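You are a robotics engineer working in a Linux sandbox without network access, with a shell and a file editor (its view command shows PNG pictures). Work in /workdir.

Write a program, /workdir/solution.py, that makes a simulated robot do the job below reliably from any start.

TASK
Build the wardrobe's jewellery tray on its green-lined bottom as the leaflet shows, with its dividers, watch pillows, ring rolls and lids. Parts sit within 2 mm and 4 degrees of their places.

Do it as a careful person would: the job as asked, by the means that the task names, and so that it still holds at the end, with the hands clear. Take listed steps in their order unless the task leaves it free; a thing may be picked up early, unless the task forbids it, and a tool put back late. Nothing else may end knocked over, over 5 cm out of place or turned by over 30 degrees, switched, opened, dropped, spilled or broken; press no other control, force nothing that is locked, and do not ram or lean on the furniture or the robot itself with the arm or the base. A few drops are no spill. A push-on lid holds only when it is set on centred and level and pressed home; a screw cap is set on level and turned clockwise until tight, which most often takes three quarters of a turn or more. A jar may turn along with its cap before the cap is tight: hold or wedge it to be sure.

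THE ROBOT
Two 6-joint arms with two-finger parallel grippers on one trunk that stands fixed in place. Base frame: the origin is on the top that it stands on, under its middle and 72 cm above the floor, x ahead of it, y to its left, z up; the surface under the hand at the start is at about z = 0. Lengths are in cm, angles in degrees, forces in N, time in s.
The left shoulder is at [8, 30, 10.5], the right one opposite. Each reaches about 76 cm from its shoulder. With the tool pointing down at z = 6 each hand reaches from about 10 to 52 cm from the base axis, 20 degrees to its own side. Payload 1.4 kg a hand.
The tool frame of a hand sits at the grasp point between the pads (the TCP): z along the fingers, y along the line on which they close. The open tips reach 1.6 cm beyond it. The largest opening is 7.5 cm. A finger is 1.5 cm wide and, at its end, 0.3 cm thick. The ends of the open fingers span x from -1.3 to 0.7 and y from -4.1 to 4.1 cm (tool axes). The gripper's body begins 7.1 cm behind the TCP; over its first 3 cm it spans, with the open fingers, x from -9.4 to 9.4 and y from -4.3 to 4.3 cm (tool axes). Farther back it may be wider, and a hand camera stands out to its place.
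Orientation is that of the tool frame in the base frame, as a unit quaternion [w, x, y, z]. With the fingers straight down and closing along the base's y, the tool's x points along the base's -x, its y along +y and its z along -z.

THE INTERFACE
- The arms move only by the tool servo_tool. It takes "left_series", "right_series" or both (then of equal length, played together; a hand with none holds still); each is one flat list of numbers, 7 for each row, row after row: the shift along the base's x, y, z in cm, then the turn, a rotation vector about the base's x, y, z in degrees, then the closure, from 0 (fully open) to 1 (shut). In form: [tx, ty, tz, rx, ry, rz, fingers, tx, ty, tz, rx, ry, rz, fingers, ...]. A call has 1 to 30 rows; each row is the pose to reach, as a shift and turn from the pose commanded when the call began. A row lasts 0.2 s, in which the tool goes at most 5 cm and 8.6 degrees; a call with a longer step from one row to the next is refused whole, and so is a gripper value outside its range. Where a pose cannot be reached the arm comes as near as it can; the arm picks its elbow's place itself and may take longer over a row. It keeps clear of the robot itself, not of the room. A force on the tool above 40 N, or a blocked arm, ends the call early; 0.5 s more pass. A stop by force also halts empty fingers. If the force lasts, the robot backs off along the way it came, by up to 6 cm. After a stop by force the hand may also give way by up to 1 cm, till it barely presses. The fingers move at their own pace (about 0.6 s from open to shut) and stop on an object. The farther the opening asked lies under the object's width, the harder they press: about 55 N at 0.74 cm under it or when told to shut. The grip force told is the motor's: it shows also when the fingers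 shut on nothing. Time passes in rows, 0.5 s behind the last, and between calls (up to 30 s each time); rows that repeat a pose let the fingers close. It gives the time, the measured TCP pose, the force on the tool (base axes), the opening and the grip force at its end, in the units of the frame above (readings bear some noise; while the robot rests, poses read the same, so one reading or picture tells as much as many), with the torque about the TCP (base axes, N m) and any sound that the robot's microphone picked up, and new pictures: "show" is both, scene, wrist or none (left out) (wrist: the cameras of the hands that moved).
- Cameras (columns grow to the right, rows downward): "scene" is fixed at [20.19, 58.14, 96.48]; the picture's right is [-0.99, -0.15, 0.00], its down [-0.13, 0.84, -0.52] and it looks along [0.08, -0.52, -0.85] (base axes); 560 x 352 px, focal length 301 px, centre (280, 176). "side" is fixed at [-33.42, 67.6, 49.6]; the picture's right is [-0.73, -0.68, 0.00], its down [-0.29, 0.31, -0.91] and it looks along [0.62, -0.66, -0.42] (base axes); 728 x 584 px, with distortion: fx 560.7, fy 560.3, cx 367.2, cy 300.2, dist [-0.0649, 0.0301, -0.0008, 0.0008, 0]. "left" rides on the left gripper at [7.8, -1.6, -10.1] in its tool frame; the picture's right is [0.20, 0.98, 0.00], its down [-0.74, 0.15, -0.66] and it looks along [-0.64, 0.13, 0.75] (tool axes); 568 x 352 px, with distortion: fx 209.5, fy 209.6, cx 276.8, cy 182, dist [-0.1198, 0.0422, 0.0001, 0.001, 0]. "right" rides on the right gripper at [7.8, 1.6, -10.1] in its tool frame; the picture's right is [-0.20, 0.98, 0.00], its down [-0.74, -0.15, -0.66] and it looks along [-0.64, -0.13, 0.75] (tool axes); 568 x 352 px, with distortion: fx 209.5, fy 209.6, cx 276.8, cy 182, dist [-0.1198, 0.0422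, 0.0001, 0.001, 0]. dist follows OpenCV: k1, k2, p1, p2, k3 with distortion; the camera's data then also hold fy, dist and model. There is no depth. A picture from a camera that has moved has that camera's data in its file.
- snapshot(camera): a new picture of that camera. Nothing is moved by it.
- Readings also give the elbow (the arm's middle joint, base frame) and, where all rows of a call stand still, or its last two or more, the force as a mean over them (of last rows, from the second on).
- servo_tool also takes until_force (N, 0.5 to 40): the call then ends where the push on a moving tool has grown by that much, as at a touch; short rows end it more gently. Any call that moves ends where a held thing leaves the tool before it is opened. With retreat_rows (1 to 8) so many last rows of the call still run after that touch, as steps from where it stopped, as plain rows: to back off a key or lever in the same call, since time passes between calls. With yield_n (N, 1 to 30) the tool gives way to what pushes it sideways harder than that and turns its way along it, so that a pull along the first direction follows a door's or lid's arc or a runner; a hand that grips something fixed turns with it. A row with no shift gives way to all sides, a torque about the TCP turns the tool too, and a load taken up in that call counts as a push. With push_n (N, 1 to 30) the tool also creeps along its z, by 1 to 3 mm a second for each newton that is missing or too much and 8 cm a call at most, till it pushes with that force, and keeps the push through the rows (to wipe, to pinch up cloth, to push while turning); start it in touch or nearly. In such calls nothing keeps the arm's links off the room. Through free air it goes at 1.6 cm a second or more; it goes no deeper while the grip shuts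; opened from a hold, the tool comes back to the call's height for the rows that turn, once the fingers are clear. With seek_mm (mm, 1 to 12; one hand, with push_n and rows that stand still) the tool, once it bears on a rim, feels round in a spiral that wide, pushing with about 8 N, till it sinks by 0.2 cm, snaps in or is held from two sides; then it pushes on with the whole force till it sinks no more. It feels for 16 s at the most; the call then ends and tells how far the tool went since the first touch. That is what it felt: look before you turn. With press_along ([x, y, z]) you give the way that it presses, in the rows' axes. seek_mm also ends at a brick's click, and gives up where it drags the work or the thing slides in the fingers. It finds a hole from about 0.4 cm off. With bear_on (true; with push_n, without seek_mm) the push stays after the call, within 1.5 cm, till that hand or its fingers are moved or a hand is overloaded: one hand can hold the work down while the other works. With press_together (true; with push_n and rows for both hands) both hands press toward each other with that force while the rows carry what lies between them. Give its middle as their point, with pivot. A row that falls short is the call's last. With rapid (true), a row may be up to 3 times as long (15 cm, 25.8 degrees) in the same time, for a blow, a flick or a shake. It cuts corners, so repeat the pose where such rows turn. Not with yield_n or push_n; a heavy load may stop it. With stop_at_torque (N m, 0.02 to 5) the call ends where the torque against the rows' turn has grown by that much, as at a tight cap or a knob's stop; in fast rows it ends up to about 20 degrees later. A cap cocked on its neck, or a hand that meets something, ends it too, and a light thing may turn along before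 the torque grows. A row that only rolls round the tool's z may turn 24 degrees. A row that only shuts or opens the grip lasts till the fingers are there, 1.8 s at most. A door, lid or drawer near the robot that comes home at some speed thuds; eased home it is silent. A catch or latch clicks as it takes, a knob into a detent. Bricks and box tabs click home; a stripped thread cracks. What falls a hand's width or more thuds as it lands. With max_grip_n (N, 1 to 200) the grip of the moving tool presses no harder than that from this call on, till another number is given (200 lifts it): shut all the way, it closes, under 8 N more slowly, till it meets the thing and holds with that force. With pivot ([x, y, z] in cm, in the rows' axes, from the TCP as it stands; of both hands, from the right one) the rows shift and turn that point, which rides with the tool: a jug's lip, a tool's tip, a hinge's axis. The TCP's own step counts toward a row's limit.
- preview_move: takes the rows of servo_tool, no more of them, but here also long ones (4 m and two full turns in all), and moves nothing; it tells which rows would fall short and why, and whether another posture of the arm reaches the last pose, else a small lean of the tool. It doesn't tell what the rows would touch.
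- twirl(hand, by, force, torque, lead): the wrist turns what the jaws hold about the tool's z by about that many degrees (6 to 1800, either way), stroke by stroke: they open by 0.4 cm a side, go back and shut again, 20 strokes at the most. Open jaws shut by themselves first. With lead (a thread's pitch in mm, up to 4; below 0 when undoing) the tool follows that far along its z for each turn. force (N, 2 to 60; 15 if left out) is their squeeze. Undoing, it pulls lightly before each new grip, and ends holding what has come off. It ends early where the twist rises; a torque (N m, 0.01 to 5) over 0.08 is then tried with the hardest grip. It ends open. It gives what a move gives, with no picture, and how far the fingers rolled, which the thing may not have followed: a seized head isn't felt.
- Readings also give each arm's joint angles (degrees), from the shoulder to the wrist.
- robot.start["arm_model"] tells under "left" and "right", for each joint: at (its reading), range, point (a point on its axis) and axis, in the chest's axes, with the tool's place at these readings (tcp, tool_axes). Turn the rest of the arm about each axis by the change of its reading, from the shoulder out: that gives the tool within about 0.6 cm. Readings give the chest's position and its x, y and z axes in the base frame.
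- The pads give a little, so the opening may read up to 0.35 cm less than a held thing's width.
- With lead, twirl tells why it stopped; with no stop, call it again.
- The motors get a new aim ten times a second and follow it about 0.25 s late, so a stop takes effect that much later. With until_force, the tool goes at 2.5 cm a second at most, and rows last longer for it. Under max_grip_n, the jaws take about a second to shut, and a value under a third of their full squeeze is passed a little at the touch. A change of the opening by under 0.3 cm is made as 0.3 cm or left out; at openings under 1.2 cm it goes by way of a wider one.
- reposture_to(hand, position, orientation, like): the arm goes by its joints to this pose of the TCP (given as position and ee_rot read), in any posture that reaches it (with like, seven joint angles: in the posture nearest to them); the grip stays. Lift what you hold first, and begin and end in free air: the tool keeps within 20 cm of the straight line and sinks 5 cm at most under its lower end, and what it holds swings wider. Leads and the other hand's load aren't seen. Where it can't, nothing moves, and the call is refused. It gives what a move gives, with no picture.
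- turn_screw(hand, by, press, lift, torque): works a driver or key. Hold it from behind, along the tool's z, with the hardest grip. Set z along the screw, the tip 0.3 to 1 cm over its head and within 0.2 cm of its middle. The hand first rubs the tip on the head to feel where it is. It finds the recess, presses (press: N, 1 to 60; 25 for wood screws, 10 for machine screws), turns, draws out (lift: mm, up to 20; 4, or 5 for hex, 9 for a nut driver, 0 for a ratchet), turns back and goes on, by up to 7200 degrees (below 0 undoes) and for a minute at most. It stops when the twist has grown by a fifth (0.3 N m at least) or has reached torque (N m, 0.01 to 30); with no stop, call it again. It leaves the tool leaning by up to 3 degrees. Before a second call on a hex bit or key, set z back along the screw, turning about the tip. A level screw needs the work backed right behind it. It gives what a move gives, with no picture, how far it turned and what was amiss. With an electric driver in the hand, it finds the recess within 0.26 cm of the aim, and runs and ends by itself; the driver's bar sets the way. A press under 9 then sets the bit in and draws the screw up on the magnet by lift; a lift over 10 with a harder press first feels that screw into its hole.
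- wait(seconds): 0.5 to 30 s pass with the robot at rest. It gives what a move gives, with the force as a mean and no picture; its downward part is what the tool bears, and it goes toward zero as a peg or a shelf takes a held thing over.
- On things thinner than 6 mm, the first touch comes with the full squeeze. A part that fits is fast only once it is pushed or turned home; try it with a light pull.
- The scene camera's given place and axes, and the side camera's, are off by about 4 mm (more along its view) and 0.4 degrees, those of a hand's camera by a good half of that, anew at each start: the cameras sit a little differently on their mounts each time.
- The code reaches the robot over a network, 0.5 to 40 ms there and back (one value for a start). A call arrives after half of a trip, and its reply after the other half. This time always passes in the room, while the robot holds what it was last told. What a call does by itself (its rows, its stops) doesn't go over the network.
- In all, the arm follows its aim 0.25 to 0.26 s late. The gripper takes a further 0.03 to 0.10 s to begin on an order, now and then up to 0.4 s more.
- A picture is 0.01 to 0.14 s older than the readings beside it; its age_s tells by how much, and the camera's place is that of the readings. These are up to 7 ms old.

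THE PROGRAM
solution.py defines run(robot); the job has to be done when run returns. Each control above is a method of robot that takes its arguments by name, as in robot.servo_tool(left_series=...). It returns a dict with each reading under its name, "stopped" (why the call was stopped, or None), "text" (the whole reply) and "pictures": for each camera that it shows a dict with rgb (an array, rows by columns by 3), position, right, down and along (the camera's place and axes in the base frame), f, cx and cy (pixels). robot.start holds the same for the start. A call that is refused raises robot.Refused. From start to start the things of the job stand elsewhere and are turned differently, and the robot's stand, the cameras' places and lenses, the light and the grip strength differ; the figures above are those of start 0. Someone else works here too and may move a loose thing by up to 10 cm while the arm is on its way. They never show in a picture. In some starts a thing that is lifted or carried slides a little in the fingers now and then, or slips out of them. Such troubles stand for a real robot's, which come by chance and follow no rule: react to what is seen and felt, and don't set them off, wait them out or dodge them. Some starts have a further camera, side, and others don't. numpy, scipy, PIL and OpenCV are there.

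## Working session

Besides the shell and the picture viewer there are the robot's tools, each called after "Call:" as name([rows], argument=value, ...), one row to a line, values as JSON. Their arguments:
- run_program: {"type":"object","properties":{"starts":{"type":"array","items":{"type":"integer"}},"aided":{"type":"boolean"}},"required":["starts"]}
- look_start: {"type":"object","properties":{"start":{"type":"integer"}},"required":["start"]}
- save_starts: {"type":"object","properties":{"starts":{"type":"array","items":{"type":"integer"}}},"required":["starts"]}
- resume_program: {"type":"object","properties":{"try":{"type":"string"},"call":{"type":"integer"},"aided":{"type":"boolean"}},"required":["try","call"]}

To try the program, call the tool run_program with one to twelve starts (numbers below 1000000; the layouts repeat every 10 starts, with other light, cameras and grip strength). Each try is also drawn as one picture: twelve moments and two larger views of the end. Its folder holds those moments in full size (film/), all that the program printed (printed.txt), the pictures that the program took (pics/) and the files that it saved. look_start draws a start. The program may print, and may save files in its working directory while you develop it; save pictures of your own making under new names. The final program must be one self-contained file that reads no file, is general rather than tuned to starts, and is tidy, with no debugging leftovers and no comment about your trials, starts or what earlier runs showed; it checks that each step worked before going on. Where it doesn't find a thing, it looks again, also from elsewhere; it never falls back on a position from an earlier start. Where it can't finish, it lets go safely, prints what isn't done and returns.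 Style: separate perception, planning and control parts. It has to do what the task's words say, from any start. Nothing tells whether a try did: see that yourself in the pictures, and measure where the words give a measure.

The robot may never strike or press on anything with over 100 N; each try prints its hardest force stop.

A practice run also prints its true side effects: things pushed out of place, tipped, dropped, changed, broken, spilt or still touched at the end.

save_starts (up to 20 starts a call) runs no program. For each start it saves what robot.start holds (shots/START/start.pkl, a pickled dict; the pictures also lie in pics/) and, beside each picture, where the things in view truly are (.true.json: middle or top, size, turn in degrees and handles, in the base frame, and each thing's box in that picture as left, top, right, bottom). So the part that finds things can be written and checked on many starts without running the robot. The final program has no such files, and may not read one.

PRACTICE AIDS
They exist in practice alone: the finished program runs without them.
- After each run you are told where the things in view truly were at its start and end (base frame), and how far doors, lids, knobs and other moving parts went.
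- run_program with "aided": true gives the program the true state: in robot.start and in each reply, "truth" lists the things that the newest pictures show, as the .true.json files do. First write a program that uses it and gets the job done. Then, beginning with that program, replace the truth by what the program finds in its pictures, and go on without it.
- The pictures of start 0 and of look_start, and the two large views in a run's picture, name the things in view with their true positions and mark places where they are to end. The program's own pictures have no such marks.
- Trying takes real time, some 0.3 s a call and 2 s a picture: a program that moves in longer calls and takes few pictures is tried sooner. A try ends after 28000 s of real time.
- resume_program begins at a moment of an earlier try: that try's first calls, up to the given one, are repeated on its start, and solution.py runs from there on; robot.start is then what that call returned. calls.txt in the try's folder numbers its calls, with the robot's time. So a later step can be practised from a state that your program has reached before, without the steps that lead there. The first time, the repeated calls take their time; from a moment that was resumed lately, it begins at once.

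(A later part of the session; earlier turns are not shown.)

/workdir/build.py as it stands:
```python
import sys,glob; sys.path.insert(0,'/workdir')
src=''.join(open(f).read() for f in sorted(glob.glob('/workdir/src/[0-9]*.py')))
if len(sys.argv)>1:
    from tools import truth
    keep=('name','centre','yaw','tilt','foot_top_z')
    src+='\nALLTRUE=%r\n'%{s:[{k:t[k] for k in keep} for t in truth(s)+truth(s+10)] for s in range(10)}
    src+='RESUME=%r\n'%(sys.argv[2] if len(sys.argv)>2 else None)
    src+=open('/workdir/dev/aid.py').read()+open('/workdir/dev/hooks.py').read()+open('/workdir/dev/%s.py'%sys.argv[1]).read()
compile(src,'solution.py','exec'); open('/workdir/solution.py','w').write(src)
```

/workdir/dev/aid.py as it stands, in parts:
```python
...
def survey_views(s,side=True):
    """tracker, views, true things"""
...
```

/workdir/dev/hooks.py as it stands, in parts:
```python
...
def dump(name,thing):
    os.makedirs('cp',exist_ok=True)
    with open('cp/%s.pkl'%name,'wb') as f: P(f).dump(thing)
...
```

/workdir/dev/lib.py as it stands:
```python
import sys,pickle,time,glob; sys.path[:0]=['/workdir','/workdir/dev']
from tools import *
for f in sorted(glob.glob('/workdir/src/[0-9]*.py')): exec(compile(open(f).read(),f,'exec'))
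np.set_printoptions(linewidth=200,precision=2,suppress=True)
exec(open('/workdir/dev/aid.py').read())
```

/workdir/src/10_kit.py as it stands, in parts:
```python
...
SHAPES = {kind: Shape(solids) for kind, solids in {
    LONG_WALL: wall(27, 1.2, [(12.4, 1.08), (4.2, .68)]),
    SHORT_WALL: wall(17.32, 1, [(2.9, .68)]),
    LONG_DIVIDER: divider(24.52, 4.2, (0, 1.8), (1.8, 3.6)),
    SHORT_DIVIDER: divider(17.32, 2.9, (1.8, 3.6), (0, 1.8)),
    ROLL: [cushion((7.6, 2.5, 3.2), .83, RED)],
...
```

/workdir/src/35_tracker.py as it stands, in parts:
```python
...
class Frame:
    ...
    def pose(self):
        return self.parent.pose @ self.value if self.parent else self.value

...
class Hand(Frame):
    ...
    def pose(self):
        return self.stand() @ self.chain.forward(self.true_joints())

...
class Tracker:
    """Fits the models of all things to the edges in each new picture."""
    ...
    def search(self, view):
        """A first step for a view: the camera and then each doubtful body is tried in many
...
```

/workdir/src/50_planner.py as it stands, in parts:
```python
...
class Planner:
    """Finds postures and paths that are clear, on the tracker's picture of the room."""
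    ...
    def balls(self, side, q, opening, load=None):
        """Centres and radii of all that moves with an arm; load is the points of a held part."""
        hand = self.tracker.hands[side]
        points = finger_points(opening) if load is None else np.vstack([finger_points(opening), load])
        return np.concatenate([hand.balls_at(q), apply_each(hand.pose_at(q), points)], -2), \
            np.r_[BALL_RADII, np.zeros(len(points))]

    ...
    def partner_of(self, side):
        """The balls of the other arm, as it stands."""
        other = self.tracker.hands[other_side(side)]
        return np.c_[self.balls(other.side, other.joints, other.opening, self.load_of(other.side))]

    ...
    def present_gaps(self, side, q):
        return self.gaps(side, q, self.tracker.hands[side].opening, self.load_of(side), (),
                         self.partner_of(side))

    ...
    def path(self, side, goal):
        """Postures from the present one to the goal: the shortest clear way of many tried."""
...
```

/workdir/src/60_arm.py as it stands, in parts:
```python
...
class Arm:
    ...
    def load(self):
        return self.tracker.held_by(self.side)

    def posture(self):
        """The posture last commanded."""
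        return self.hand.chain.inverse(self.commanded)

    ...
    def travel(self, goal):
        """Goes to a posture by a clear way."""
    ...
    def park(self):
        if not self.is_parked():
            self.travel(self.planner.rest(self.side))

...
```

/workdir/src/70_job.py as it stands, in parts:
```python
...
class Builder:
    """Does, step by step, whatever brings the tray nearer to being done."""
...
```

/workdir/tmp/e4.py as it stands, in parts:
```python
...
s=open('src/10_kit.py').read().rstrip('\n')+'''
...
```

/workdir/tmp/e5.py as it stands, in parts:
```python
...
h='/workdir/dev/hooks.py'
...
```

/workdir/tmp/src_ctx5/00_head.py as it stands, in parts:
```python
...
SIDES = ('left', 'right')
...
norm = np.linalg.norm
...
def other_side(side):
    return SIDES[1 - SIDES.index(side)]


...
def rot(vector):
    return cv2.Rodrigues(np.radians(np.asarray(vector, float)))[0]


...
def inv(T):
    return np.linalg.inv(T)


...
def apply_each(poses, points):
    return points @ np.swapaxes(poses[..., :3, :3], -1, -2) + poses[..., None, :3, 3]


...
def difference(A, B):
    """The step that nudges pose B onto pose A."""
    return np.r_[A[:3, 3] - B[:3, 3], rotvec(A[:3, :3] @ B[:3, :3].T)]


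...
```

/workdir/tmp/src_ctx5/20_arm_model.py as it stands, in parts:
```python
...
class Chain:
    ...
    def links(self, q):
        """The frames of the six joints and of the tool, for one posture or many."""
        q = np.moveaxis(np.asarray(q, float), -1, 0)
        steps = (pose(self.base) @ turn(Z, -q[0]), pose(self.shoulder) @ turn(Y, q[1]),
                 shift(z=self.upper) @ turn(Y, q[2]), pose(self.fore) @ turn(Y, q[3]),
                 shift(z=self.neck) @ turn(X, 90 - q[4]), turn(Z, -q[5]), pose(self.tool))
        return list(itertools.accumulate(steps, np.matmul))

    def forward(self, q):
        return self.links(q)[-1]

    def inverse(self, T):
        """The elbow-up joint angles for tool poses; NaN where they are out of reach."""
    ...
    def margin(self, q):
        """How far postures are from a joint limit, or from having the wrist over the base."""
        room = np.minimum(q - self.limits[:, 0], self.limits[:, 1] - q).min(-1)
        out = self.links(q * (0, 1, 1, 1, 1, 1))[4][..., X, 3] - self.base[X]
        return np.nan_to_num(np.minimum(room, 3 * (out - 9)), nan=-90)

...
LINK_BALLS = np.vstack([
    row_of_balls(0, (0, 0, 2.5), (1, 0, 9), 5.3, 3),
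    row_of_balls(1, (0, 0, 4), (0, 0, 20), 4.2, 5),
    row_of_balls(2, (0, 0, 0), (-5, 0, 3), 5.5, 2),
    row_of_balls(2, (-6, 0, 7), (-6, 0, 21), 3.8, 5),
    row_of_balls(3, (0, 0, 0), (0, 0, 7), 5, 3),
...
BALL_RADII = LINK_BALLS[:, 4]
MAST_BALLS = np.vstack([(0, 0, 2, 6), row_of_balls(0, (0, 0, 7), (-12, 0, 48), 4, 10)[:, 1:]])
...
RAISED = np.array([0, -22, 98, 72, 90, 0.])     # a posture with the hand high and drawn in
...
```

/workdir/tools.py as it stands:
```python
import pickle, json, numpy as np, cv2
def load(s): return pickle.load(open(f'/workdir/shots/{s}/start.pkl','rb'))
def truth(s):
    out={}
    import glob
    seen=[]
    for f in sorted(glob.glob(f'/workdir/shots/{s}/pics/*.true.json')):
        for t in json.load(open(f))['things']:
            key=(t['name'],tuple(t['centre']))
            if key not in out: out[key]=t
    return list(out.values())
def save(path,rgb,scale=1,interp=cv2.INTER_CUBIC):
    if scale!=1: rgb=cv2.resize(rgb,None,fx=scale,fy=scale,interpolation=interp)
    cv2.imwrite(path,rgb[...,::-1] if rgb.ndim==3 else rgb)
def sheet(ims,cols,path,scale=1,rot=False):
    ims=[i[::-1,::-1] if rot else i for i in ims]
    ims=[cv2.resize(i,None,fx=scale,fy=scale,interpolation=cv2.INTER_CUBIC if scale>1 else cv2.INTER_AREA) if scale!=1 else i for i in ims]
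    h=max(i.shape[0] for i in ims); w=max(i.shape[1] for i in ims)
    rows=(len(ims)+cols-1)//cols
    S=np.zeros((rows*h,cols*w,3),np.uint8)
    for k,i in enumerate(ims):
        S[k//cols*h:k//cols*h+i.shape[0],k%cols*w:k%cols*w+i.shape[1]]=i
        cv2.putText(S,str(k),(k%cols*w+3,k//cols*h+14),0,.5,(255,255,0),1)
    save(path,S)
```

```bash
cd /workdir; awk '/TAKE ring roll/{c++} c>=2' runs/016_start62/log.txt | cut -c1-230 | grep -v "lead" | head -70; ls runs/016_start61/film
```

```text
[276|110|709] TAKE ring roll left 9.84 15.04 1.60 fit tilt 0 at 0.00 0.00 3.05
[278|111|725]   view left rro  62/0.97,16/0.95 moved 0.07 0.3 T(0.2 0.1 -0.0 tilt 0) |
[280|112|729]   view left rro  62/0.98,17/0.97 moved 0.01 0.1 T(0.2 0.1 -0.0 tilt 0) | lho0.6
[282|113|733]   view left rro  70/0.98,18/0.96 moved 0.00 0.1 T(0.2 0.1 -0.0 tilt 0) |
[283|113|736]   gripped 2.44
[285|114|739]   view left rro H 33/0.98,16/0.97 moved 0.04 0.1 T(0.2 0.0 -0.1 tilt 1) |
[285|114|739] CHECKPOINT 1097s
[287|115|744]   view left rro H 34/0.81,17/0.80 moved 0.01 0.0 T(0.2 0.1 -0.0 tilt 0) | bbo0.3
[289|116|748]   view left rro H 32/0.76,17/0.74 moved 0.01 0.0 T(0.2 0.0 -0.0 tilt 1) | bbo0.3
[291|117|751]   view left rro H 33/0.79,17/0.76 moved 0.00 0.1 T(0.3 0.1 -0.0 tilt 0) | bbo0.3
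[293|118|758]   view left rro H 29/0.62,12/0.87 29/0.62,11/0.90 28/0.60,9/0.89 moved 0.01 0.1 T(0.2 0.1 -0.0 tilt 1) | sdi0.5 bbo0.2
[293|118|758]   lower 0 2.06 ok
[293|118|758]   RELEASE ring roll 0.06 -0.12 2.04 -0.27 0.12 0.11
[298|119|768]   view left rro  30/0.80,7/0.83 moved 0.14 1.0 T(0.4 0.1 0.0 tilt 0) |
[298|119|768] PLACED lwa 0.05 ok; lwa 0.04 ok; swa 0.06 ok; swa 0.08 ok; ldi 0.03 ok; ldi 0.06 ok; sdi 0.06 ok; sdi 0.07 ok; rro 0.14 E(0.1 0.3 0.0 tilt 0);
[298|119|768] CHECKPOINT 1138s
[298|119|768] TAKE ring roll right 20.58 -29.91 1.62 fit tilt 19 at 0.00 0.00 3.05
[303|120|784]   view right rro  45/0.99,11/0.98 moved 0.05 0.2 T(0.2 0.1 -0.0 tilt 0) |
[305|121|789]   view right rro  65/0.93,6/0.42 moved 0.04 0.1 T(0.2 0.2 -0.0 tilt 0) |
[307|122|792]   view right rro  46/0.99,2/0.97 moved 0.01 0.1 T(0.2 0.2 -0.0 tilt 0) |
[308|122|796]   gripped 2.44
[310|123|798]   view right rro H 34/0.99,7/0.99 moved 0.03 0.3 T(0.2 0.2 -0.1 tilt 1) |
[310|123|798] CHECKPOINT 1163s
[312|124|803]   view right rro H 27/0.90,7/0.83 moved 0.02 0.0 T(0.1 0.1 -0.0 tilt 0) | bbo0.4
[314|125|807]   view right rro H 24/0.77,7/0.44 moved 0.01 0.1 T(0.1 0.2 -0.0 tilt 0) | rro0.2 bbo0.3
[316|126|810]   view right rro H 23/0.79,7/0.50 moved 0.01 0.1 T(0.1 0.1 0.0 tilt 0) | rro0.4 bbo0.3
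[318|127|818]   view right rro H 12/0.80,0/0.59 moved 0.01 0.0 T(0.1 0.1 -0.0 tilt 1) | rro0.2 bbo0.2 lho0.6
[318|127|818]   lower 0 2.70 ok
[318|127|818]   RELEASE ring roll 0.13 -0.07 2.64 -0.67 -0.71 0.03
[324|128|829]   view right rro  8/0.18,6/0.08 7/0.14,6/0.16 7/0.35,6/0.39 moved 0.54 0.3 T(-2.0 -0.4 -0.0 tilt 0) | ldi0.5 bbo0.6
[324|128|829] PLACED lwa 0.05 ok; lwa 0.06 ok; swa 0.06 ok; swa 0.08 ok; ldi 0.02 ok; ldi 0.07 ok; sdi 0.06 ok; sdi 0.07 ok; rro 0.17 E(0.1 0.3 0.0 tilt 0); rro 0.54 E(0.1 0.3 0.0 tilt 0);
[324|128|829] CHECKPOINT 1207s
[324|128|829] TAKE watch pillow left 47.70 32.65 1.87 fit tilt 0 at 0.00 0.00 3.40
[327|129|842]   view left wpi  72/0.96,32/0.98 moved 0.03 0.3 T(0.1 0.1 0.0 tilt 0) | bbo0.3
[329|130|845]   view left wpi  72/0.92,31/0.96 moved 0.02 0.1 T(0.1 0.1 0.0 tilt 0) | bbo0.2
[331|131|848]   view left wpi  72/0.94,31/0.95 moved 0.02 0.1 T(0.1 0.1 0.0 tilt 0) |
[332|131|852]   gripped 4.98
[334|132|853]   view left wpi H 48/0.94,32/0.95 moved 0.05 0.2 T(0.2 0.0 0.0 tilt 0) | bbo0.3
[334|132|853] CHECKPOINT 1227s
[336|133|858]   view left wpi H 45/0.96,31/0.97 moved 0.04 0.1 T(0.2 0.1 0.0 tilt 1) |
[338|134|862]   view left wpi H 46/0.95,31/0.94 moved 0.01 0.0 T(0.2 -0.0 0.1 tilt 1) | rro0.5
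[340|135|865]   view left wpi H 47/0.94,31/0.94 moved 0.00 0.0 T(0.1 0.0 0.0 tilt 0) |
[342|136|872]   view left wpi H 36/0.82,23/0.76 moved 0.00 0.0 T(0.1 -0.0 0.1 tilt 1) | ldi0.6
[342|136|872]   lower 0 3.01 AGAIN
[344|137|876]   view left wpi H 44/0.94,30/0.93 moved 0.00 0.0 T(0.1 0.0 0.1 tilt 1) |
[346|138|879]   view left wpi H 45/0.96,30/0.96 moved 0.00 0.0 T(0.2 0.0 0.1 tilt 0) | rro0.6
[348|139|886]   view left wpi H 38/0.82,24/0.77 moved 0.00 0.1 T(0.2 0.0 0.1 tilt 1) | rro0.0
[348|139|886]   lower 1 3.01 AGAIN
[350|140|890]   view left wpi H 44/0.92,30/0.91 moved 0.00 0.0 T(0.2 0.1 0.1 tilt 0) | rro0.6 rro0.0
[352|141|893]   view left wpi H 46/0.94,30/0.93 moved 0.00 0.0 T(0.2 0.0 0.1 tilt 0) | rro0.0
[354|142|900]   view left wpi H 42/0.71,31/0.67 moved 0.02 0.1 T(0.2 0.1 0.2 tilt 2) | rro0.6 rro0.1
[354|142|900]   lower 2 2.81 AGAIN
[356|143|905]   view left wpi H 47/0.91,30/0.90 moved 0.00 0.1 T(0.1 0.1 0.1 tilt 1) | rro0.6 rro0.0
[358|144|908]   view left wpi H 47/0.93,30/0.93 moved 0.01 0.1 T(0.2 0.1 0.1 tilt 1) | rro0.6 rro0.0
[360|145|915]   view left wpi H 34/0.79,21/0.77 moved 0.02 0.1 T(0.1 0.1 0.1 tilt 1) | ldi0.4 ldi0.4 rro0.3 rro0.0
[360|145|915]   lower 3 1.92 ok
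[360|145|915]   RELEASE watch pillow 0.15 -0.04 1.87 -0.85 0.12 -0.16
[365|146|924]   view left wpi  29/0.95,11/0.96 moved 0.11 1.0 T(0.1 0.1 -0.0 tilt 0) | swa0.5 rro0.3 bbo0.6
[365|146|924] PLACED lwa 0.06 ok; lwa 0.07 ok; swa 0.06 ok; swa 0.08 ok; ldi 0.03 ok; ldi 0.06 ok; sdi 0.05 ok; sdi 0.07 ok; rro 0.16 ok; rro 0.53 E(0.0 0.1 2.2 tilt 16); wpi 0.11 ok;
[365|146|924] CHECKPOINT 1370s
[365|146|924] TAKE watch pillow left 62.74 34.32 1.88 stand tilt 30 at 0.00 0.22 3.38
[368|147|933]   view left wpi  68/0.97,29/0.95 moved 0.03 0.4 T(0.2 0.0 0.0 tilt 0) |
[370|148|937]   view left wpi  69/0.95,28/0.94 moved 0.02 0.0 T(0.2 0.0 0.0 tilt 0) |
[372|149|940]   view left wpi  70/0.93,28/0.97 moved 0.02 0.1 T(0.2 -0.0 0.0 tilt 0) |
[374|150|943]   view left wpi  70/0.94,28/0.94 moved 0.02 0.0 T(0.2 -0.0 0.0 tilt 0) |
[375|150|946]   gripped 5.15
[377|151|948]   view left wpi H 37/0.80,27/0.86 moved 0.21 2.4 T(0.1 0.0 0.0 tilt 0) |
[377|151|948] CHECKPOINT 1389s
[377|151|948] STAND 4.11 16.41 0.00 156.39
[379|152|955]   view left wpi H 37/0.84,27/0.85 moved 0.02 0.2 T(0.1 0.1 -0.1 tilt 5) |
00_0s.png
01_35s.png
02_91s.png
03_135s.png
04_182s.png
05_258s.png
06_327s.png
07_456s.png
08_574s.png
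09_789s.png
10_923s.png
11_1037s.png
```

View /workdir/runs/016_start61/film.png

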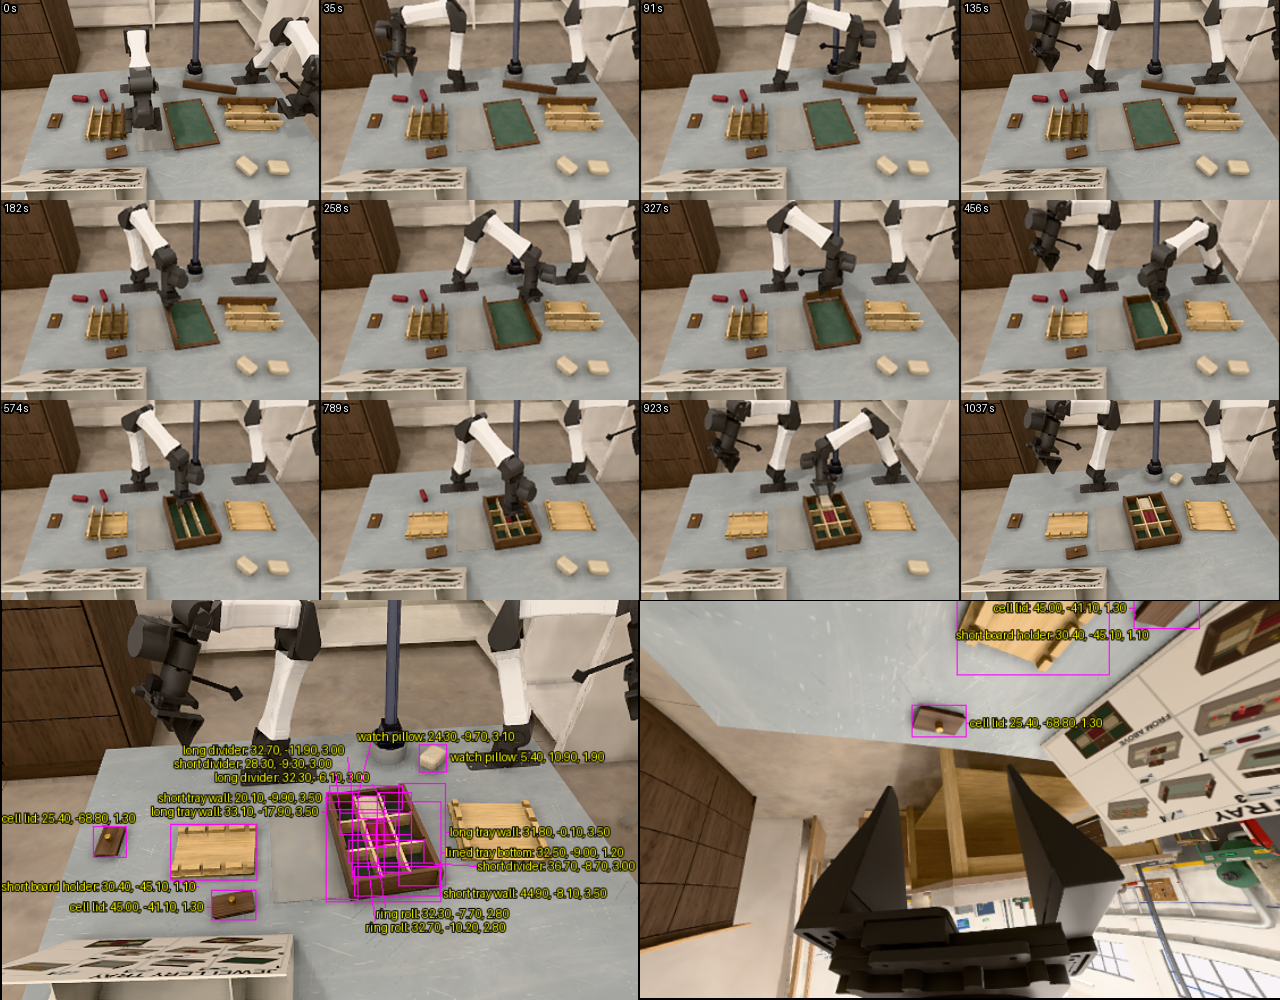

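```bash
cd /workdir; cat > dev/run_prev.py <<'E'
def run(robot):
    b=Builder(robot); tr=b.tracker; rng=np.random.default_rng(1); out=[]
    for arm in b.arms.values(): arm.travel(np.r_[arm.hand.joints[0], RAISED[1:]])
    for side in SIDES:
        arm,oth=b.arms[side],b.arms[other_side(side)]; oth.park(); arm.travel(np.r_[0,RAISED[1:]]); ch=arm.hand.chain; sg=1 if side=='left' else -1
        n=0
        while n<260:
            p=rng.uniform((-8,-36,2),(22,46,30))*(1,sg,1); T=pose(p,rot((0,0,rng.uniform(0,360)))@rot(rng.normal(size=3)*(15,15,0))@rot((0,180,0)))
            q=ch.inverse(T)
            if not ch.margin(q)>2: continue
            way=np.linspace(arm.posture(),q,31)[1:]; way=arm.posture()+(q-arm.posture())*np.r_[np.linspace(.1,.6,8),np.linspace(.62,1,22)][:,None]
            g=b.planner.present_gaps(side,way)[:,3]
            if g.min()>5 or ch.margin(way).min()<2: continue
            steps=np.array([difference(P,arm.commanded) for P in ch.forward(way)])
            if norm(steps[:,3:],axis=1).max()>170: continue
            try: r=robot.preview_move(**{side+'_series':np.c_[steps,np.zeros(30)].ravel().tolist()})
            except robot.Refused as e: print('refused',str(e)[:100]); n+=5; continue
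            out.append((side,way,oth.hand.joints,r['text'])); n+=1
            if n<3: print(r['text'][:700])
    pickle.dump(out,open('prev.pkl','wb'))
E
python build.py run_prev
```

```text
(no output)
```

Call:
run_program(starts=[60], aided=true)

```text
start 60: the program ran to its end; ended at 35 s after 526 calls; force stops 0; side effects: none; picture: runs/017_start60/film.png
truly, at the start (base frame, cm): lined tray bottom middle [24.9, -1.6, 1.2], turned -160.0 degrees; long tray wall middle [22.2, 34.3, 3.2], turned -83.0 degrees; short tray wall middle [27.6, -24.2, 3.2], turned -179.0 degrees; long divider middle [31.1, 35.4, 2.7], turned -83.0 degrees; short divider middle [27.7, -33.2, 2.7], turned 1.0 degrees; watch pillow middle [55.3, 31.2, 1.9], turned -100.0 degrees; ring roll middle [29.1, -53.5, 1.6], turned -97.0 degrees; cell lid middle [42.7, -24.0, 1.3], turned -95.0 degrees; long tray wall middle [26.6, 34.9, 3.2], turned 97.0 degrees; short tray wall middle [27.6, -28.7, 3.2], turned 1.0 degrees; long divider middle [35.6, 36.0, 2.7], turned -83.0 degrees; short divider middle [27.7, -37.7, 2.7], turned 1.0 degrees; watch pillow middle [53.1, 7.4, 1.9], turned 46.0 degrees; ring roll middle [34.7, -51.8, 1.6], turned -85.0 degrees; cell lid middle [41.3, -45.9, 1.3], turned 100.0 degrees; long board holder middle [28.9, 35.1, 1.1], turned -83.0 degrees
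truly, at the end (base frame, cm): lined tray bottom middle [24.9, -1.6, 1.2], turned -160.0 degrees; long tray wall middle [22.2, 34.3, 3.2], turned -83.0 degrees; short tray wall middle [27.6, -24.2, 3.2], turned -179.0 degrees; long divider middle [31.1, 35.4, 2.7], turned -83.0 degrees; short divider middle [27.7, -33.2, 2.7], turned 1.0 degrees; watch pillow middle [55.3, 31.2, 1.9], turned -100.0 degrees; ring roll middle [29.1, -53.5, 1.6], turned -97.0 degrees; cell lid middle [42.7, -24.0, 1.3], turned -95.0 degrees; long tray wall middle [26.6, 34.9, 3.2], turned 97.0 degrees; short tray wall middle [27.6, -28.7, 3.2], turned 1.0 degrees; long divider middle [35.6, 36.0, 2.7], turned -83.0 degrees; short divider middle [27.7, -37.7, 2.7], turned 1.0 degrees; watch pillow middle [53.1, 7.4, 1.9], turned 46.0 degrees; ring roll middle [34.7, -51.8, 1.6], turned -85.0 degrees; cell lid middle [41.3, -45.9, 1.3], turned 100.0 degrees; short board holder middle [27.7, -31.0, 1.1], turned -89.0 degrees
left hand would fall short: row 25, 26, 27, 28, 29, 30 (row 25: the arm would meet the robot's body; short by 0.5 cm and 1.0 degrees; no clear posture reaches the last pose from here; it does with the tool turned by [-15.0, -1.0, -2.0] degrees about the base axes)
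every row is in reach
every row is in reach
right hand would fall short: row 28, 29, 30 (row 28: the arm would meet the robot's body; short by 1.2 cm and 3.0 degrees; no clear posture reaches the last pose from here)
```

```bash
cd /workdir; cat > dev/t29.py <<'E'
exec(open('/workdir/dev/lib.py').read())
import re,collections
out=pickle.load(open('/workdir/runs/017_start60/prev.pkl','rb')); st=survey_views.__globals__['pickle'].load(open(glob.glob('/workdir/runs/*_start50/survey2.pkl')[-1],'rb'))[0]
tr=Tracker(st); pl=Planner(tr); rows=[]; C=collections.Counter()
for side,way,oj,text in out:
    tr.hands[other_side(side)].joints=oj
    m=re.search(r'\(row (\d+): ([^;]*);',text); k=int(m[1])-1 if m else 30; why=m[2] if m else 'ok'; C[why]+=1
    c,r=pl.balls(side,way,7.5); part=pl.partner_of(side); stand,hand=(LINK_BALLS[:,0]<2).sum(),(LINK_BALLS[:,0]<6).sum()
    own=(norm(c[:,hand:,None]-c[:,None,:stand],axis=3)-r[hand:,None]-r[:stand])
    mast=norm(c[:,:,None]-MAST_BALLS[:,:3],axis=3)-r[:,None]-MAST_BALLS[:,3]
    oth=norm(c[:,:,None]-part[:,:3],axis=3)-r[:,None]-part[:,3]
    def desc(G,i,off=0):
        a,b=np.unravel_index(G[i].argmin(),G[i].shape); return '%5.1f(%d,%d)'%(G[i].min(),a+off,b)
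    if 'meet' in why: rows.append((why[-12:],min(own[k].min(),mast[k].min(),oth[k].min()),'own',desc(own,k,hand),'mast',desc(mast,k),'oth',desc(oth,k),side[0],tr.hands[side].chain.forward(way[k])[:3,3].round(),way[k].round()))
    elif why=='ok': rows.append(('ok',min(own.min(),mast.min(),oth.min()),own.min(),mast.min(),oth.min()))
print(C)
for w in set(r[0] for r in rows):
    R=sorted([r for r in rows if r[0]==w],key=lambda r:-r[1]); print(w,len(R),np.percentile([r[1] for r in R],(0,10,50,90,100)))
    if w!='ok':
        for r in R[:22]: print('  ',*r[2:])
print(len(BALL_RADII),LINK_BALLS[:,0])
E
python dev/t29.py
```

```text
Counter({'ok': 262, "the arm would meet the robot's body": 232, 'the arm would meet the other arm': 26})
ok 262 [-3.84 -1.01  1.89  4.3   4.99]
robot's body 232 [-4.89 -3.28 -1.28  1.    4.37]
   own   4.4(111,2) mast  19.3(0,0) oth  43.1(8,8) l [11. 44.  4.] [-52.  -2. 133.  73.  91. -82.]
   own   4.0(107,2) mast  19.2(8,7) oth  37.6(8,8) l [-1. 45.  4.] [-86. -15. 142.  61. 104. -82.]
   own   3.8(123,2) mast  19.3(0,0) oth  38.4(8,8) l [ 1. 44.  5.] [-103.  -14.  133.   68.   82.  -64.]
   own   3.6(123,2) mast  19.3(0,0) oth  41.7(8,8) r [ 10. -44.   2.] [ 68.  -6. 136.  64.  70. -67.]
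   own   3.3(21,2) mast   5.5(18,4) oth  29.3(18,8) l [-6. 14.  4.] [108. -42. 158.  39.  82.  92.]
   own   3.0(113,2) mast   6.0(26,2) oth  31.1(18,8) r [ 11. -15.   4.] [-60. -36. 148.  58.  84. -86.]
   own   3.1(107,2) mast   2.9(26,3) oth  28.5(26,8) r [  5. -14.   4.] [-63. -20. 143.  64. 102. -94.]
   own   2.8(107,2) mast  19.3(0,0) oth  40.6(15,8) l [21. 34. 11.] [ 22. -37. 139.  78. 109. -95.]
   own   2.6(112,2) mast  11.4(26,3) oth  31.6(26,8) l [12. 18.  7.] [ 30. -12. 136.  75.  76.  66.]
   own   2.5(106,2) mast  10.7(31,0) oth  29.0(18,8) l [10. 18.  7.] [ 59. -17. 134.  71.  89.  40.]
   own   2.4(21,2) mast  19.3(0,0) oth  47.9(8,8) l [21. 26.  3.] [-38.  13. 142.  72.  61.  88.]
   own   2.4(115,2) mast  14.7(8,6) oth  30.7(8,8) l [-0. 43.  5.] [-107.  -34.  144.   63.   82.  -87.]
   own   2.2(20,2) mast  10.2(18,4) oth  35.2(15,8) r [-12. -31.   6.] [-142.  -25.  147.   63.  117.  -97.]
   own   2.0(20,2) mast   4.3(32,0) oth  28.2(18,8) r [ -1. -14.   5.] [-78. -26. 148.  61. 112. -99.]
   own   1.8(20,2) mast  19.3(0,0) oth  43.4(9,8) l [20. 39.  7.] [  5. -38. 148.  63. 112. -93.]
   own   3.3(26,3) mast   1.7(18,4) oth  21.8(18,8) l [ 9. 16.  7.] [ 95. -19. 135.  66.  97. -33.]
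   own   1.6(123,2) mast  19.3(0,0) oth  38.1(8,8) r [ 14. -40.   6.] [ 81. -14. 137.  70. 100. -44.]
   own   1.5(26,3) mast  12.1(8,6) oth  31.5(8,8) l [ 6. 43.  7.] [-72. -30. 139.  65.  96. -31.]
   own   1.5(26,3) mast   8.5(18,4) oth  24.6(18,8) l [ 7. 18.  7.] [ 78. -23. 135.  70.  94.  33.]
   own   1.4(123,2) mast  11.7(20,3) oth  28.8(18,8) l [12. 18.  8.] [ 70. -40. 141.  65.  81. -53.]
   own   1.3(123,2) mast   4.7(8,5) oth  27.1(8,8) r [ 16. -41.   8.] [ 62. -50. 147.  59.  92. -49.]
   own   1.2(123,2) mast   9.4(32,0) oth  30.7(18,8) r [  9. -17.   6.] [-59. -34. 143.  63.  93. -46.]
he other arm 26 [-3.14 -1.82 -0.58  0.93  1.82]
   own  12.1(26,7) mast   6.3(26,5) oth   1.8(18,9) l [ 11. -13.  20.] [83. 32. 45. 81. 93. 10.]
   own  24.0(22,7) mast   8.9(9,6) oth   1.0(21,5) l [  8. -20.   8.] [ 80.  44.  57.  63.  54. -57.]
   own  22.3(21,7) mast   7.3(26,6) oth   1.0(123,8) l [  7. -17.  24.] [85. 27. 49. 77. 97. 90.]
   own  18.3(26,7) mast   2.9(26,5) oth   0.9(107,5) l [  2. -18.  14.] [83. 37. 59. 65. 62. 47.]
   own  21.3(26,7) mast   8.6(16,8) oth   0.6(21,8) l [ 15. -16.  27.] [ 90.  25.  49.  73. 107. -64.]
   own  18.2(26,7) mast   4.1(26,4) oth   0.4(18,8) l [ 13. -16.  14.] [ 84.  34.  57.  67. 104.  37.]
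   own  11.2(26,7) mast   4.8(123,2) oth   0.4(18,8) l [10. -8. 12.] [88. 29. 70. 74. 97. -9.]
   own  16.8(26,7) mast   6.6(20,6) oth  -0.1(18,8) l [  9. -11.  20.] [ 90.  27.  54.  84.  90. -53.]
   own  22.8(22,7) mast   5.9(8,4) oth  -0.2(21,5) l [ 14. -22.   9.] [ 82.  56.  31.  79.  79. -70.]
   own  19.0(26,7) mast   6.6(15,6) oth  -0.3(18,8) l [ 12. -15.  12.] [ 89.  21.  85.  43. 104. -19.]
   own  12.1(26,7) mast   2.3(31,0) oth  -0.5(18,6) l [ 9. -8.  6.] [ 90.  41.  65.  81.  93. -29.]
   own  20.4(26,7) mast   1.6(26,2) oth  -0.5(18,7) r [12. 15.  8.] [-87.  33.  71.  58.  70. -41.]
   own  13.1(26,7) mast   4.2(117,3) oth  -0.6(18,8) l [ 9. -7. 15.] [ 89.  27.  65.  83.  88. -38.]
   own  18.6(26,7) mast   5.0(12,6) oth  -0.6(18,6) l [ 15. -14.   8.] [ 91.  31.  82.  48. 114. -37.]
   own  19.6(22,7) mast   3.0(26,4) oth  -0.7(18,7) r [ 7. 13. 12.] [-87.  37.  57.  83.  80. -73.]
   own  21.6(23,7) mast   4.8(124,0) oth  -0.9(18,5) l [  7. -13.   3.] [ 89.  41.  69.  71. 105.  82.]
   own  17.9(26,7) mast   0.3(26,3) oth  -0.9(18,7) r [ 7. 13.  9.] [-87.  36.  63.  72.  85. -48.]
   own  19.3(26,7) mast   3.4(26,3) oth  -1.1(18,7) r [13. 14. 11.] [-86.  40.  54.  78.  64. -56.]
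   own  13.2(26,7) mast   6.9(26,3) oth  -1.2(18,8) r [10. 13. 13.] [-87.  32.  62.  71.  86.  10.]
   own  10.0(26,7) mast  -1.3(26,3) oth  -0.2(18,6) l [ 6. -6.  8.] [91. 37. 67. 83. 98. 18.]
   own  11.6(26,7) mast   4.5(26,2) oth  -1.4(18,5) r [15. 12.  6.] [-85.  50.  51.  81.  67. -11.]
   own  12.9(26,7) mast   4.6(26,3) oth  -1.6(18,7) l [  5. -14.  12.] [87. 38. 55. 74. 76. -7.]
27 [0. 0. 0. 1. 1. 1. 1. 1. 2. 2. 2. 2. 2. 2. 2. 3. 3. 3. 4. 4. 6. 6. 6. 6. 6. 6. 6.]
```

```bash
cd /workdir; cat > dev/t30.py <<'E'
exec(open('/workdir/dev/lib.py').read())
import re
from scipy.optimize import least_squares
out=pickle.load(open('/workdir/runs/017_start60/prev.pkl','rb')); st=pickle.load(open(glob.glob('/workdir/runs/*_start50/survey2.pkl')[-1],'rb'))[0]
tr=Tracker(st); pl=Planner(tr); Q=[]; 
for side,way,oj,text in out:
    m=re.search(r'\(row (\d+): ([^;]*);',text); k=int(m[1])-1 if m else 30
    for i in list(range(max(0,k-3),min(k+1,30)))+[j for j in range(8,k-3,4)]: Q.append((side,way[i],oj,i==k,m and 'other' in m[2]))
own=[];mast=[];oth=[];T=[]
stand,hand=(LINK_BALLS[:,0]<2).sum(),(LINK_BALLS[:,0]<6).sum()
for side,q,oj,bad,o in Q:
    tr.hands[other_side(side)].joints=oj; ch=tr.hands[side].chain
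    c,r=pl.balls(side,q[None],7.5); c=c[0]; part=pl.partner_of(side)
    own.append((norm(c[hand:,None]-c[None,:stand],axis=2)-r[hand:,None]-r[:stand]).min())
    mast.append((norm(c[:,None]-MAST_BALLS[:,:3],axis=2)-r[:,None]-MAST_BALLS[:,3]).min())
    oth.append((norm(c[:,None]-part[:,:3],axis=2)-r[:,None]-part[:,3]).min())
    L=ch.links(q); T.append([inv(L[0])@L[-1],inv(L[1])@L[-1]])
own,mast,oth,T=map(np.array,(own,mast,oth,T)); bad=np.array([q[3] for q in Q]); left=np.array([q[0]=='left' for q in Q])
for name,g,rest in (('own',own,np.minimum(mast,oth)),('mast',mast,np.minimum(own-2,oth)),('oth',oth,np.minimum(own-2,mast))):
    sel=rest>3
    print(name,[(a,(bad&sel&(g>a)&(g<=a+1)).sum(),(~bad&sel&(g>a)&(g<=a+1)).sum()) for a in range(-4,6)])
sel=(np.minimum(mast,oth)>2.5); Ts=T[sel]; B=bad[sel]; print(sel.sum(),B.sum())
def gap(p):
    H=p[:16].reshape(4,4); S=p[16:].reshape(-1,4)
    c0=apply_each(Ts[:,0],H[:,:3]); c1=apply_each(Ts[:,1],H[:,:3])
    g=[norm(c0[:,:,None]-S[:3,:3],axis=3)-H[:,3,None]-S[:3,3],norm(c1[:,:,None]-S[3:,:3],axis=3)-H[:,3,None]-S[3:,3]]
    return np.concatenate(g,2).min((1,2))
p0=np.array([(0,0,-1,4),(-3,0,-7,5),(7,0,-11,3.5),(-3,0,-12,5),(0,0,2,5),(0,0,6,5),(1,0,10,5),(0,0,5,4),(0,0,12,4),(0,0,19,4)],float).ravel()
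def res(p): g=gap(p); return np.r_[np.maximum(0,np.where(B,3*(g+.2),.2-g)),.15*(p-p0)]
p=least_squares(res,p0).x; print(p.reshape(-1,4).round(1)); g=gap(p)
print([(a,(B&(g>a)&(g<=a+1)).sum(),(~B&(g>a)&(g<=a+1)).sum()) for a in range(-4,6)])
E
python dev/t30.py | sed 's/np.int64//g'
```

```text
own [(-4, (3), (4)), (-3, (9), (18)), (-2, (16), (74)), (-1, (12), (99)), (0, (25), (139)), (1, (8), (247)), (2, (7), (232)), (3, (5), (261)), (4, (1), (313)), (5, (0), (180))]
mast [(-4, (16), (13)), (-3, (25), (39)), (-2, (38), (100)), (-1, (20), (130)), (0, (10), (161)), (1, (1), (138)), (2, (0), (110)), (3, (0), (104)), (4, (0), (112)), (5, (0), (98))]
oth [(-4, (1), (0)), (-3, (1), (0)), (-2, (5), (1)), (-1, (8), (7)), (0, (6), (16)), (1, (2), (33)), (2, (0), (28)), (3, (0), (36)), (4, (0), (29)), (5, (0), (27))]
2966 87
[[  2.1   1.9  -0.5  -1.6]
 [ -3.7  -1.3  -5.4   4.7]
 [ -0.8   1.3 -16.2   5.9]
 [ -3.    0.4 -12.7   4.6]
 [  0.    0.    2.    5. ]
 [ -0.    0.    6.    5. ]
 [  2.   -2.6   6.1   8.9]
 [ 14.8   1.5   6.8  -4.1]
 [  7.7   6.9  12.8   4.3]
 [  0.    0.   19.    4. ]]
[(-4, (0), (0)), (-3, (2), (2)), (-2, (12), (19)), (-1, (52), (124)), (0, (20), (300)), (1, (1), (308)), (2, (0), (388)), (3, (0), (340)), (4, (0), (202)), (5, (0), (95))]
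```

```bash
cd /workdir; cat >> dev/t30.py <<'E'
print('plate',tr.hands['left'].chain.base)
C=[]
for side,q,oj,b_,o in Q:
    c,r=pl.balls(side,q[None],7.5); C.append((c[0]-tr.hands[side].chain.base)[hand:]); R=r[hand:]
C=np.array(C)[sel]; O=own[sel]
def gap(p):
    d=np.abs(C-(p[0],0,0))-p[1:4]; return np.minimum(O-p[4],(norm(np.maximum(d,0),axis=2)+np.minimum(d.max(2),0)-R).min(1))
p0=np.array([0,6,12,4,0.])
def res(p): g=gap(p); return np.r_[np.maximum(0,np.where(B,5*(g+.2),.2-g)),.05*(p-p0)]
p=least_squares(res,p0).x; print(p.round(1)); g=gap(p)
print([(a,(B&(g>a)&(g<=a+1)).sum(),(~B&(g>a)&(g<=a+1)).sum()) for a in range(-4,6)])
for i in np.flatnonzero(B&(g>.5)):
    side,q,oj,_,_=Q[np.flatnonzero(sel)[i]]; c,r=pl.balls(side,q[None],7.5); c=c[0]; G=norm(c[hand:,None]-c[None,:stand],axis=2)-r[hand:,None]-r[:stand]; a,b=np.unravel_index(G.argmin(),G.shape)
    print('%.1f'%g[i],side,tr.hands[side].chain.forward(q)[:3,3].round(),q.round(),a+hand,b)
E
python dev/t30.py | sed 's/np.int64//g' | sed -n '/plate/,$p'
```

```text
plate [ 6.   29.98  0.  ]
[ 0.7  6.6 11.1  5.7  0.3]
[(-4, (4), (9)), (-3, (12), (28)), (-2, (24), (105)), (-1, (31), (147)), (0, (13), (243)), (1, (2), (243)), (2, (1), (257)), (3, (0), (247)), (4, (0), (253)), (5, (0), (137))]
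0.7 left [21. 26.  3.] [-38.  13. 142.  72.  61.  88.] 21 2
0.6 left [17. 26. 10.] [-13. -38. 136.  81.  84.  69.] 42 2
1.5 left [20. 39.  7.] [  5. -38. 148.  63. 112. -93.] 20 2
0.9 left [11. 42.  9.] [-48. -41. 138.  78.  90. -95.] 91 2
2.5 left [21. 34. 11.] [ 22. -37. 139.  78. 109. -95.] 107 2
1.9 right [-12. -31.   6.] [-142.  -25.  147.   63.  117.  -97.] 20 2
0.5 right [ -4. -29.  13.] [-145.  -40.  130.   83.   98.  -31.] 31 2
```

```bash
cd /workdir; grep -hE "lower|RELEASE (ring|watch|lid)" runs/016_start6[013]/log.txt | cut -c1-120; sed -n '/\[339|137|816\] FOUND/,/\[386|/p' runs/016_start63/log.txt | grep -v "lead" | cut -c1-200 | head -30; grep -B3 "TROUBLE a long wall does not" runs/016_start61/log.txt | cut -c1-250;  grep -B2 "TROUBLE a short divider does not" runs/016_start63/log.txt | cut -c1-250; grep -B2 "TROUBLE a watch pillow does not" runs/016_start60/log.txt | cut -c1-250; ls runs/016_start63/cp
```

```text
[271|113|683]   lower 0 2.02 ok
[271|113|683]   RELEASE ring roll -0.00 0.03 2.01 0.19 -0.12 -0.03
[293|122|738]   lower 0 2.11 ok
[293|122|738]   RELEASE ring roll 0.00 0.04 2.09 0.14 -0.27 0.20
[337|138|840]   lower 0 2.08 ok
[337|138|840]   RELEASE watch pillow -0.05 -0.05 2.06 -0.45 -0.06 -0.37
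[368|151|899]   lower 0 2.10 ok
[368|151|899]   RELEASE watch pillow 0.05 -0.11 2.08 -0.40 -0.06 -0.11
[395|160|967]   lower 0 -0.09 ok
[395|160|967]   RELEASE lid 0.08 -0.09 -0.14 0.26 -0.50 0.28
[430|174|1042]   lower 0 -0.08 ok
[430|174|1042]   RELEASE lid 0.01 0.03 -0.11 -0.16 -0.30 0.08
[313|127|786]   lower 0 2.04 ok
[313|127|786]   RELEASE ring roll 0.08 0.11 2.01 0.10 -0.30 0.12
[337|136|843]   lower 0 2.11 ok
[337|136|843]   RELEASE ring roll -0.10 -0.00 2.10 0.15 0.02 0.32
[374|151|920]   lower 0 2.15 ok
[374|151|920]   RELEASE watch pillow 0.00 -0.12 2.11 -0.58 -0.24 -0.11
[289|118|713]   lower 0 2.08 ok
[289|118|713]   RELEASE ring roll 0.04 0.01 2.07 -0.14 -0.08 0.24
[317|129|773]   lower 0 2.46 ok
[317|129|773]   RELEASE ring roll 0.05 -0.01 2.44 -0.32 -0.12 0.04
[412|163|987]   lower 0 1.88 ok
[412|163|987]   RELEASE watch pillow 0.07 -0.06 1.86 -0.28 0.08 0.15
[438|173|1040]   lower 0 1.76 ok
[438|173|1040]   RELEASE watch pillow -0.01 0.07 1.75 0.02 -0.02 -0.29
[466|184|1101]   lower 0 -0.03 ok
[466|184|1101]   RELEASE lid 0.03 -0.10 -0.06 -0.39 -0.20 0.17
[489|193|1151]   lower 0 -0.09 ok
[489|193|1151]   RELEASE lid 0.05 0.03 -0.12 -0.23 0.31 -0.04
[339|137|816] FOUND wpi(41,14,2.0) wpi(-1,-13,1.9) lli(48,-25,1.4) lli(38,-46,1.4) bbo(29,-23,1.2) lho(17,9,1.3) sho(23,-52,1.1) lle(56,-55,11.8)
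[339|137|816] CHECKPOINT 1191s
[339|137|816] TAKE watch pillow right -0.97 -13.30 1.90 fit tilt 9 at 0.00 0.00 3.40
[343|138|840]   view right wpi  68/0.99,30/0.99 moved 0.09 9.6 T(0.2 0.3 0.0 tilt 0) |
[345|139|844]   view right wpi  70/0.95,31/0.97 moved 0.03 0.1 T(0.2 0.3 0.0 tilt 0) |
[347|140|848]   view right wpi  74/0.89,31/0.85 moved 0.02 0.1 T(0.2 0.3 0.0 tilt 0) |
[348|140|850]   gripped 4.96
[350|141|853]   view right wpi H 45/0.95,31/0.94 moved 0.06 0.3 T(0.2 0.3 -0.0 tilt 1) |
[350|141|853] CHECKPOINT 1220s
[350|141|853] TROUBLE there is no clear way for the right arm
[350|141|853] CHECKPOINT 1223s
[350|141|853] RECOVER
[358|143|873] TROUBLE there is no clear way for the right arm
[358|143|873] CHECKPOINT 1249s
[358|143|873] RECOVER
[369|146|900] TROUBLE there is no clear way for the right arm
[369|146|900] CHECKPOINT 1285s
[369|146|900] RECOVER
[384|151|932]   sift 5
[384|151|932] FOUND wpi(41,14,2.0) wpi(17,-51,22.6)~ lli(48,-25,1.4) lli(38,-46,1.4) bbo(29,-23,1.2) lho(17,9,1.3) sho(23,-52,1.1) lle(56,-55,11.8)
[384|151|932] CHECKPOINT 1326s
[384|151|932] STAND 6.92 -58.92 0.00 -8.21
[387|152|940]   view right wpi H 45/0.95,31/0.95 moved 0.01 0.1 T(0.1 0.2 -0.1 tilt 0) |
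[389|153|944]   view right wpi H 45/0.90,31/0.89 moved 0.01 0.1 T(0.1 0.1 -0.0 tilt 1) |
[393|154|950]   view right wpi  70/0.94,29/0.94 moved 0.13 0.3 T(0.1 0.1 0.0 tilt 0) |
[393|154|950] CHECKPOINT 1346s
[393|154|950] TAKE watch pillow right 6.68 -59.15 1.89 fit tilt 0 at 0.00 0.00 3.40
[395|155|952]   view right wpi  71/0.97,31/0.96 moved 0.23 0.3 T(-0.1 0.2 0.0 tilt 0) |
[397|156|956]   view right wpi  75/0.92,32/0.85 moved 0.11 0.1 T(-0.0 0.1 0.0 tilt 0) |
[399|157|959]   view right wpi  79/0.92,32/0.96 moved 0.05 0.2 T(0.0 0.1 0.0 tilt 0) |
[279|113|718]     lead 4 T dq -0.03 -0.01 -0.08 0.10 -0.09 -0.07 q -39 26 90 61 92 55 F -1 -1 0 w 0.50
[281|113|722]     lead 6  dq 0.00 0.18 0.29 -0.33 0.01 0.04 q -39 25 83 69 92 55 F 0 0 -2 w 1.51
[284|114|729]   view right sdi  123/0.76,1/0.98 moved 0.02 0.0 T(-0.1 0.2 0.0 tilt 0) | lwa0.3 bbo0.3
[284|114|729] TROUBLE a long wall does not sit in its place
[492|193|1157]     lead 6  dq 0.12 0.43 0.56 -0.30 0.06 0.09 q -33 -13 120 74 90 53 F -1 0 -2 w 2.16
[495|194|1164]   view right lli  70/0.84,26/0.79 moved 0.08 0.2 T(0.2 0.2 -0.2 tilt 0) | ldi0.5 ldi0.5 sdi0.2 rro0.3
[495|194|1164] TROUBLE a short divider does not sit in its place
[398|160|974]     lead 6  dq 0.02 0.09 0.49 -0.27 -0.04 0.01 q -45 15 90 72 90 -26 F 0 -1 -1 w 2.15
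[400|161|978]   view right lli  39/0.72,26/0.75 moved 0.03 0.1 T(-0.2 0.0 -0.2 tilt 0) | rro0.2 wpi0.3
[400|161|978] TROUBLE a watch pillow does not sit in its place
0023.pkl
0033.pkl
0052.pkl
0062.pkl
0070.pkl
0080.pkl
0101.pkl
0112.pkl
0130.pkl
0139.pkl
0157.pkl
0167.pkl
0185.pkl
0194.pkl
0213.pkl
0222.pkl
0241.pkl
0251.pkl
0269.pkl
0280.pkl
0295.pkl
0308.pkl
0323.pkl
0327.pkl
0339.pkl
0350.pkl
0358.pkl
0369.pkl
0384.pkl
0393.pkl
0404.pkl
0417.pkl
0430.pkl
0443.pkl
0457.pkl
0471.pkl
0480.pkl
0495.pkl
search0023_13.pkl
search0339_5.pkl
search0384_5.pkl
search0511_5.pkl
```

```bash
cd /workdir; cat > dev/cp.py <<'E'
exec(open('/workdir/dev/lib.py').read())
class Spy: pass
DEV=SimpleNamespace(robot=None)
class U(pickle.Unpickler):
    def persistent_load(s,k): return None if k=='robot' else globals()[k[6:]] if k.startswith('class:') else SHAPES[k]
    def find_class(s,m,n): return globals()[n] if n in globals() and not m.startswith(('numpy','types','builtins')) else super().find_class(m,n)
def restore(run,name): return U(open(glob.glob('/workdir/runs/%s*'%run)[0]+'/cp/%s.pkl'%name,'rb')).load()
E
cat > dev/t31.py <<'E'
exec(open('/workdir/dev/cp.py').read())
for n in ('0350','0358','0369'):
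    b=restore('016_start63',n)[0]; pl=b.planner; h=b.tracker.hands['right']
    print(h.joints,h.pose[:3,3],h.chain.margin(h.joints),pl.present_gaps('right',h.joints[None]))
    goal=pl.rest('right'); q=np.linspace(h.joints,goal,30); print(pl.present_gaps('right',q)[:14].T)
    t0=time.time()
    try: print(len(pl.path('right',goal)))
    except Trouble as e: print(e)
    print(time.time()-t0)
E
python dev/t31.py
```

```text
[-126.98   -8.11  119.17   76.67   82.61   39.26] [ -0.85 -13.52   9.94] 11.325058999655297 [[18.45 14.78  6.71  1.07]]
[[18.45 17.62 16.91 16.34 15.9  15.58 15.38 15.23 14.89 14.9  15.2  15.41 15.68 15.92]
 [14.78 14.14 12.8  11.03  9.3   7.64  6.14  4.92  4.21  4.2   4.39  4.62  4.81  5.16]
 [ 6.71  6.99  7.24  7.5   7.77  8.06  8.36  8.68  9.01  9.35  9.71 10.08 10.47 10.87]
 [ 1.07 -1.96 -4.36 -4.65 -2.51  0.46  3.11  5.07  6.84  6.76  6.69  6.64  6.59  6.56]]
there is no clear way for the right arm
3.6973862648010254
[-144.55   -1.31   77.7    80.99   77.52  -89.18] [-22.25 -11.6   24.95] 7.005194341624033 [[93.5  99.   19.95  5.82]]
[[29.   28.84 28.7  28.58 28.48 28.4  28.36 28.34 28.02 26.83 25.92 25.33 25.08 24.13]
 [34.16 31.31 28.61 26.15 24.04 22.31 20.65 19.1  18.17 17.99 17.53 15.74 14.55 14.07]
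 [19.95 19.93 19.92 19.9  19.89 19.88 19.87 19.86 19.85 19.84 19.83 19.81 19.79 19.77]
 [ 5.82  2.19 -1.23 -4.62 -5.68 -3.85 -3.31 -1.74  1.03  2.29  4.39  6.88  9.53 12.06]]
117
3.581390380859375
[-114.65  -12.04   58.71   78.98  125.93  -82.76] [-17.38 -13.25  45.83] 9.022400969317019 [[93.5  99.   30.7   4.43]]
[[27.42 27.49 27.58 27.69 27.82 27.97 28.13 28.31 28.49 28.69 28.9  29.11 29.31 29.52]
 [46.7  44.91 42.77 40.66 38.77 37.16 35.84 34.3  32.73 31.59 29.48 27.47 25.8  24.54]
 [30.7  30.66 30.62 30.58 30.54 30.5  30.45 30.41 30.36 30.31 30.27 30.22 30.17 30.12]
 [ 4.43  3.   -0.07 -2.42 -2.14 -1.36 -0.1   3.16  6.34  9.52 11.41 12.95 14.58 14.29]]
97
2.992159366607666
```

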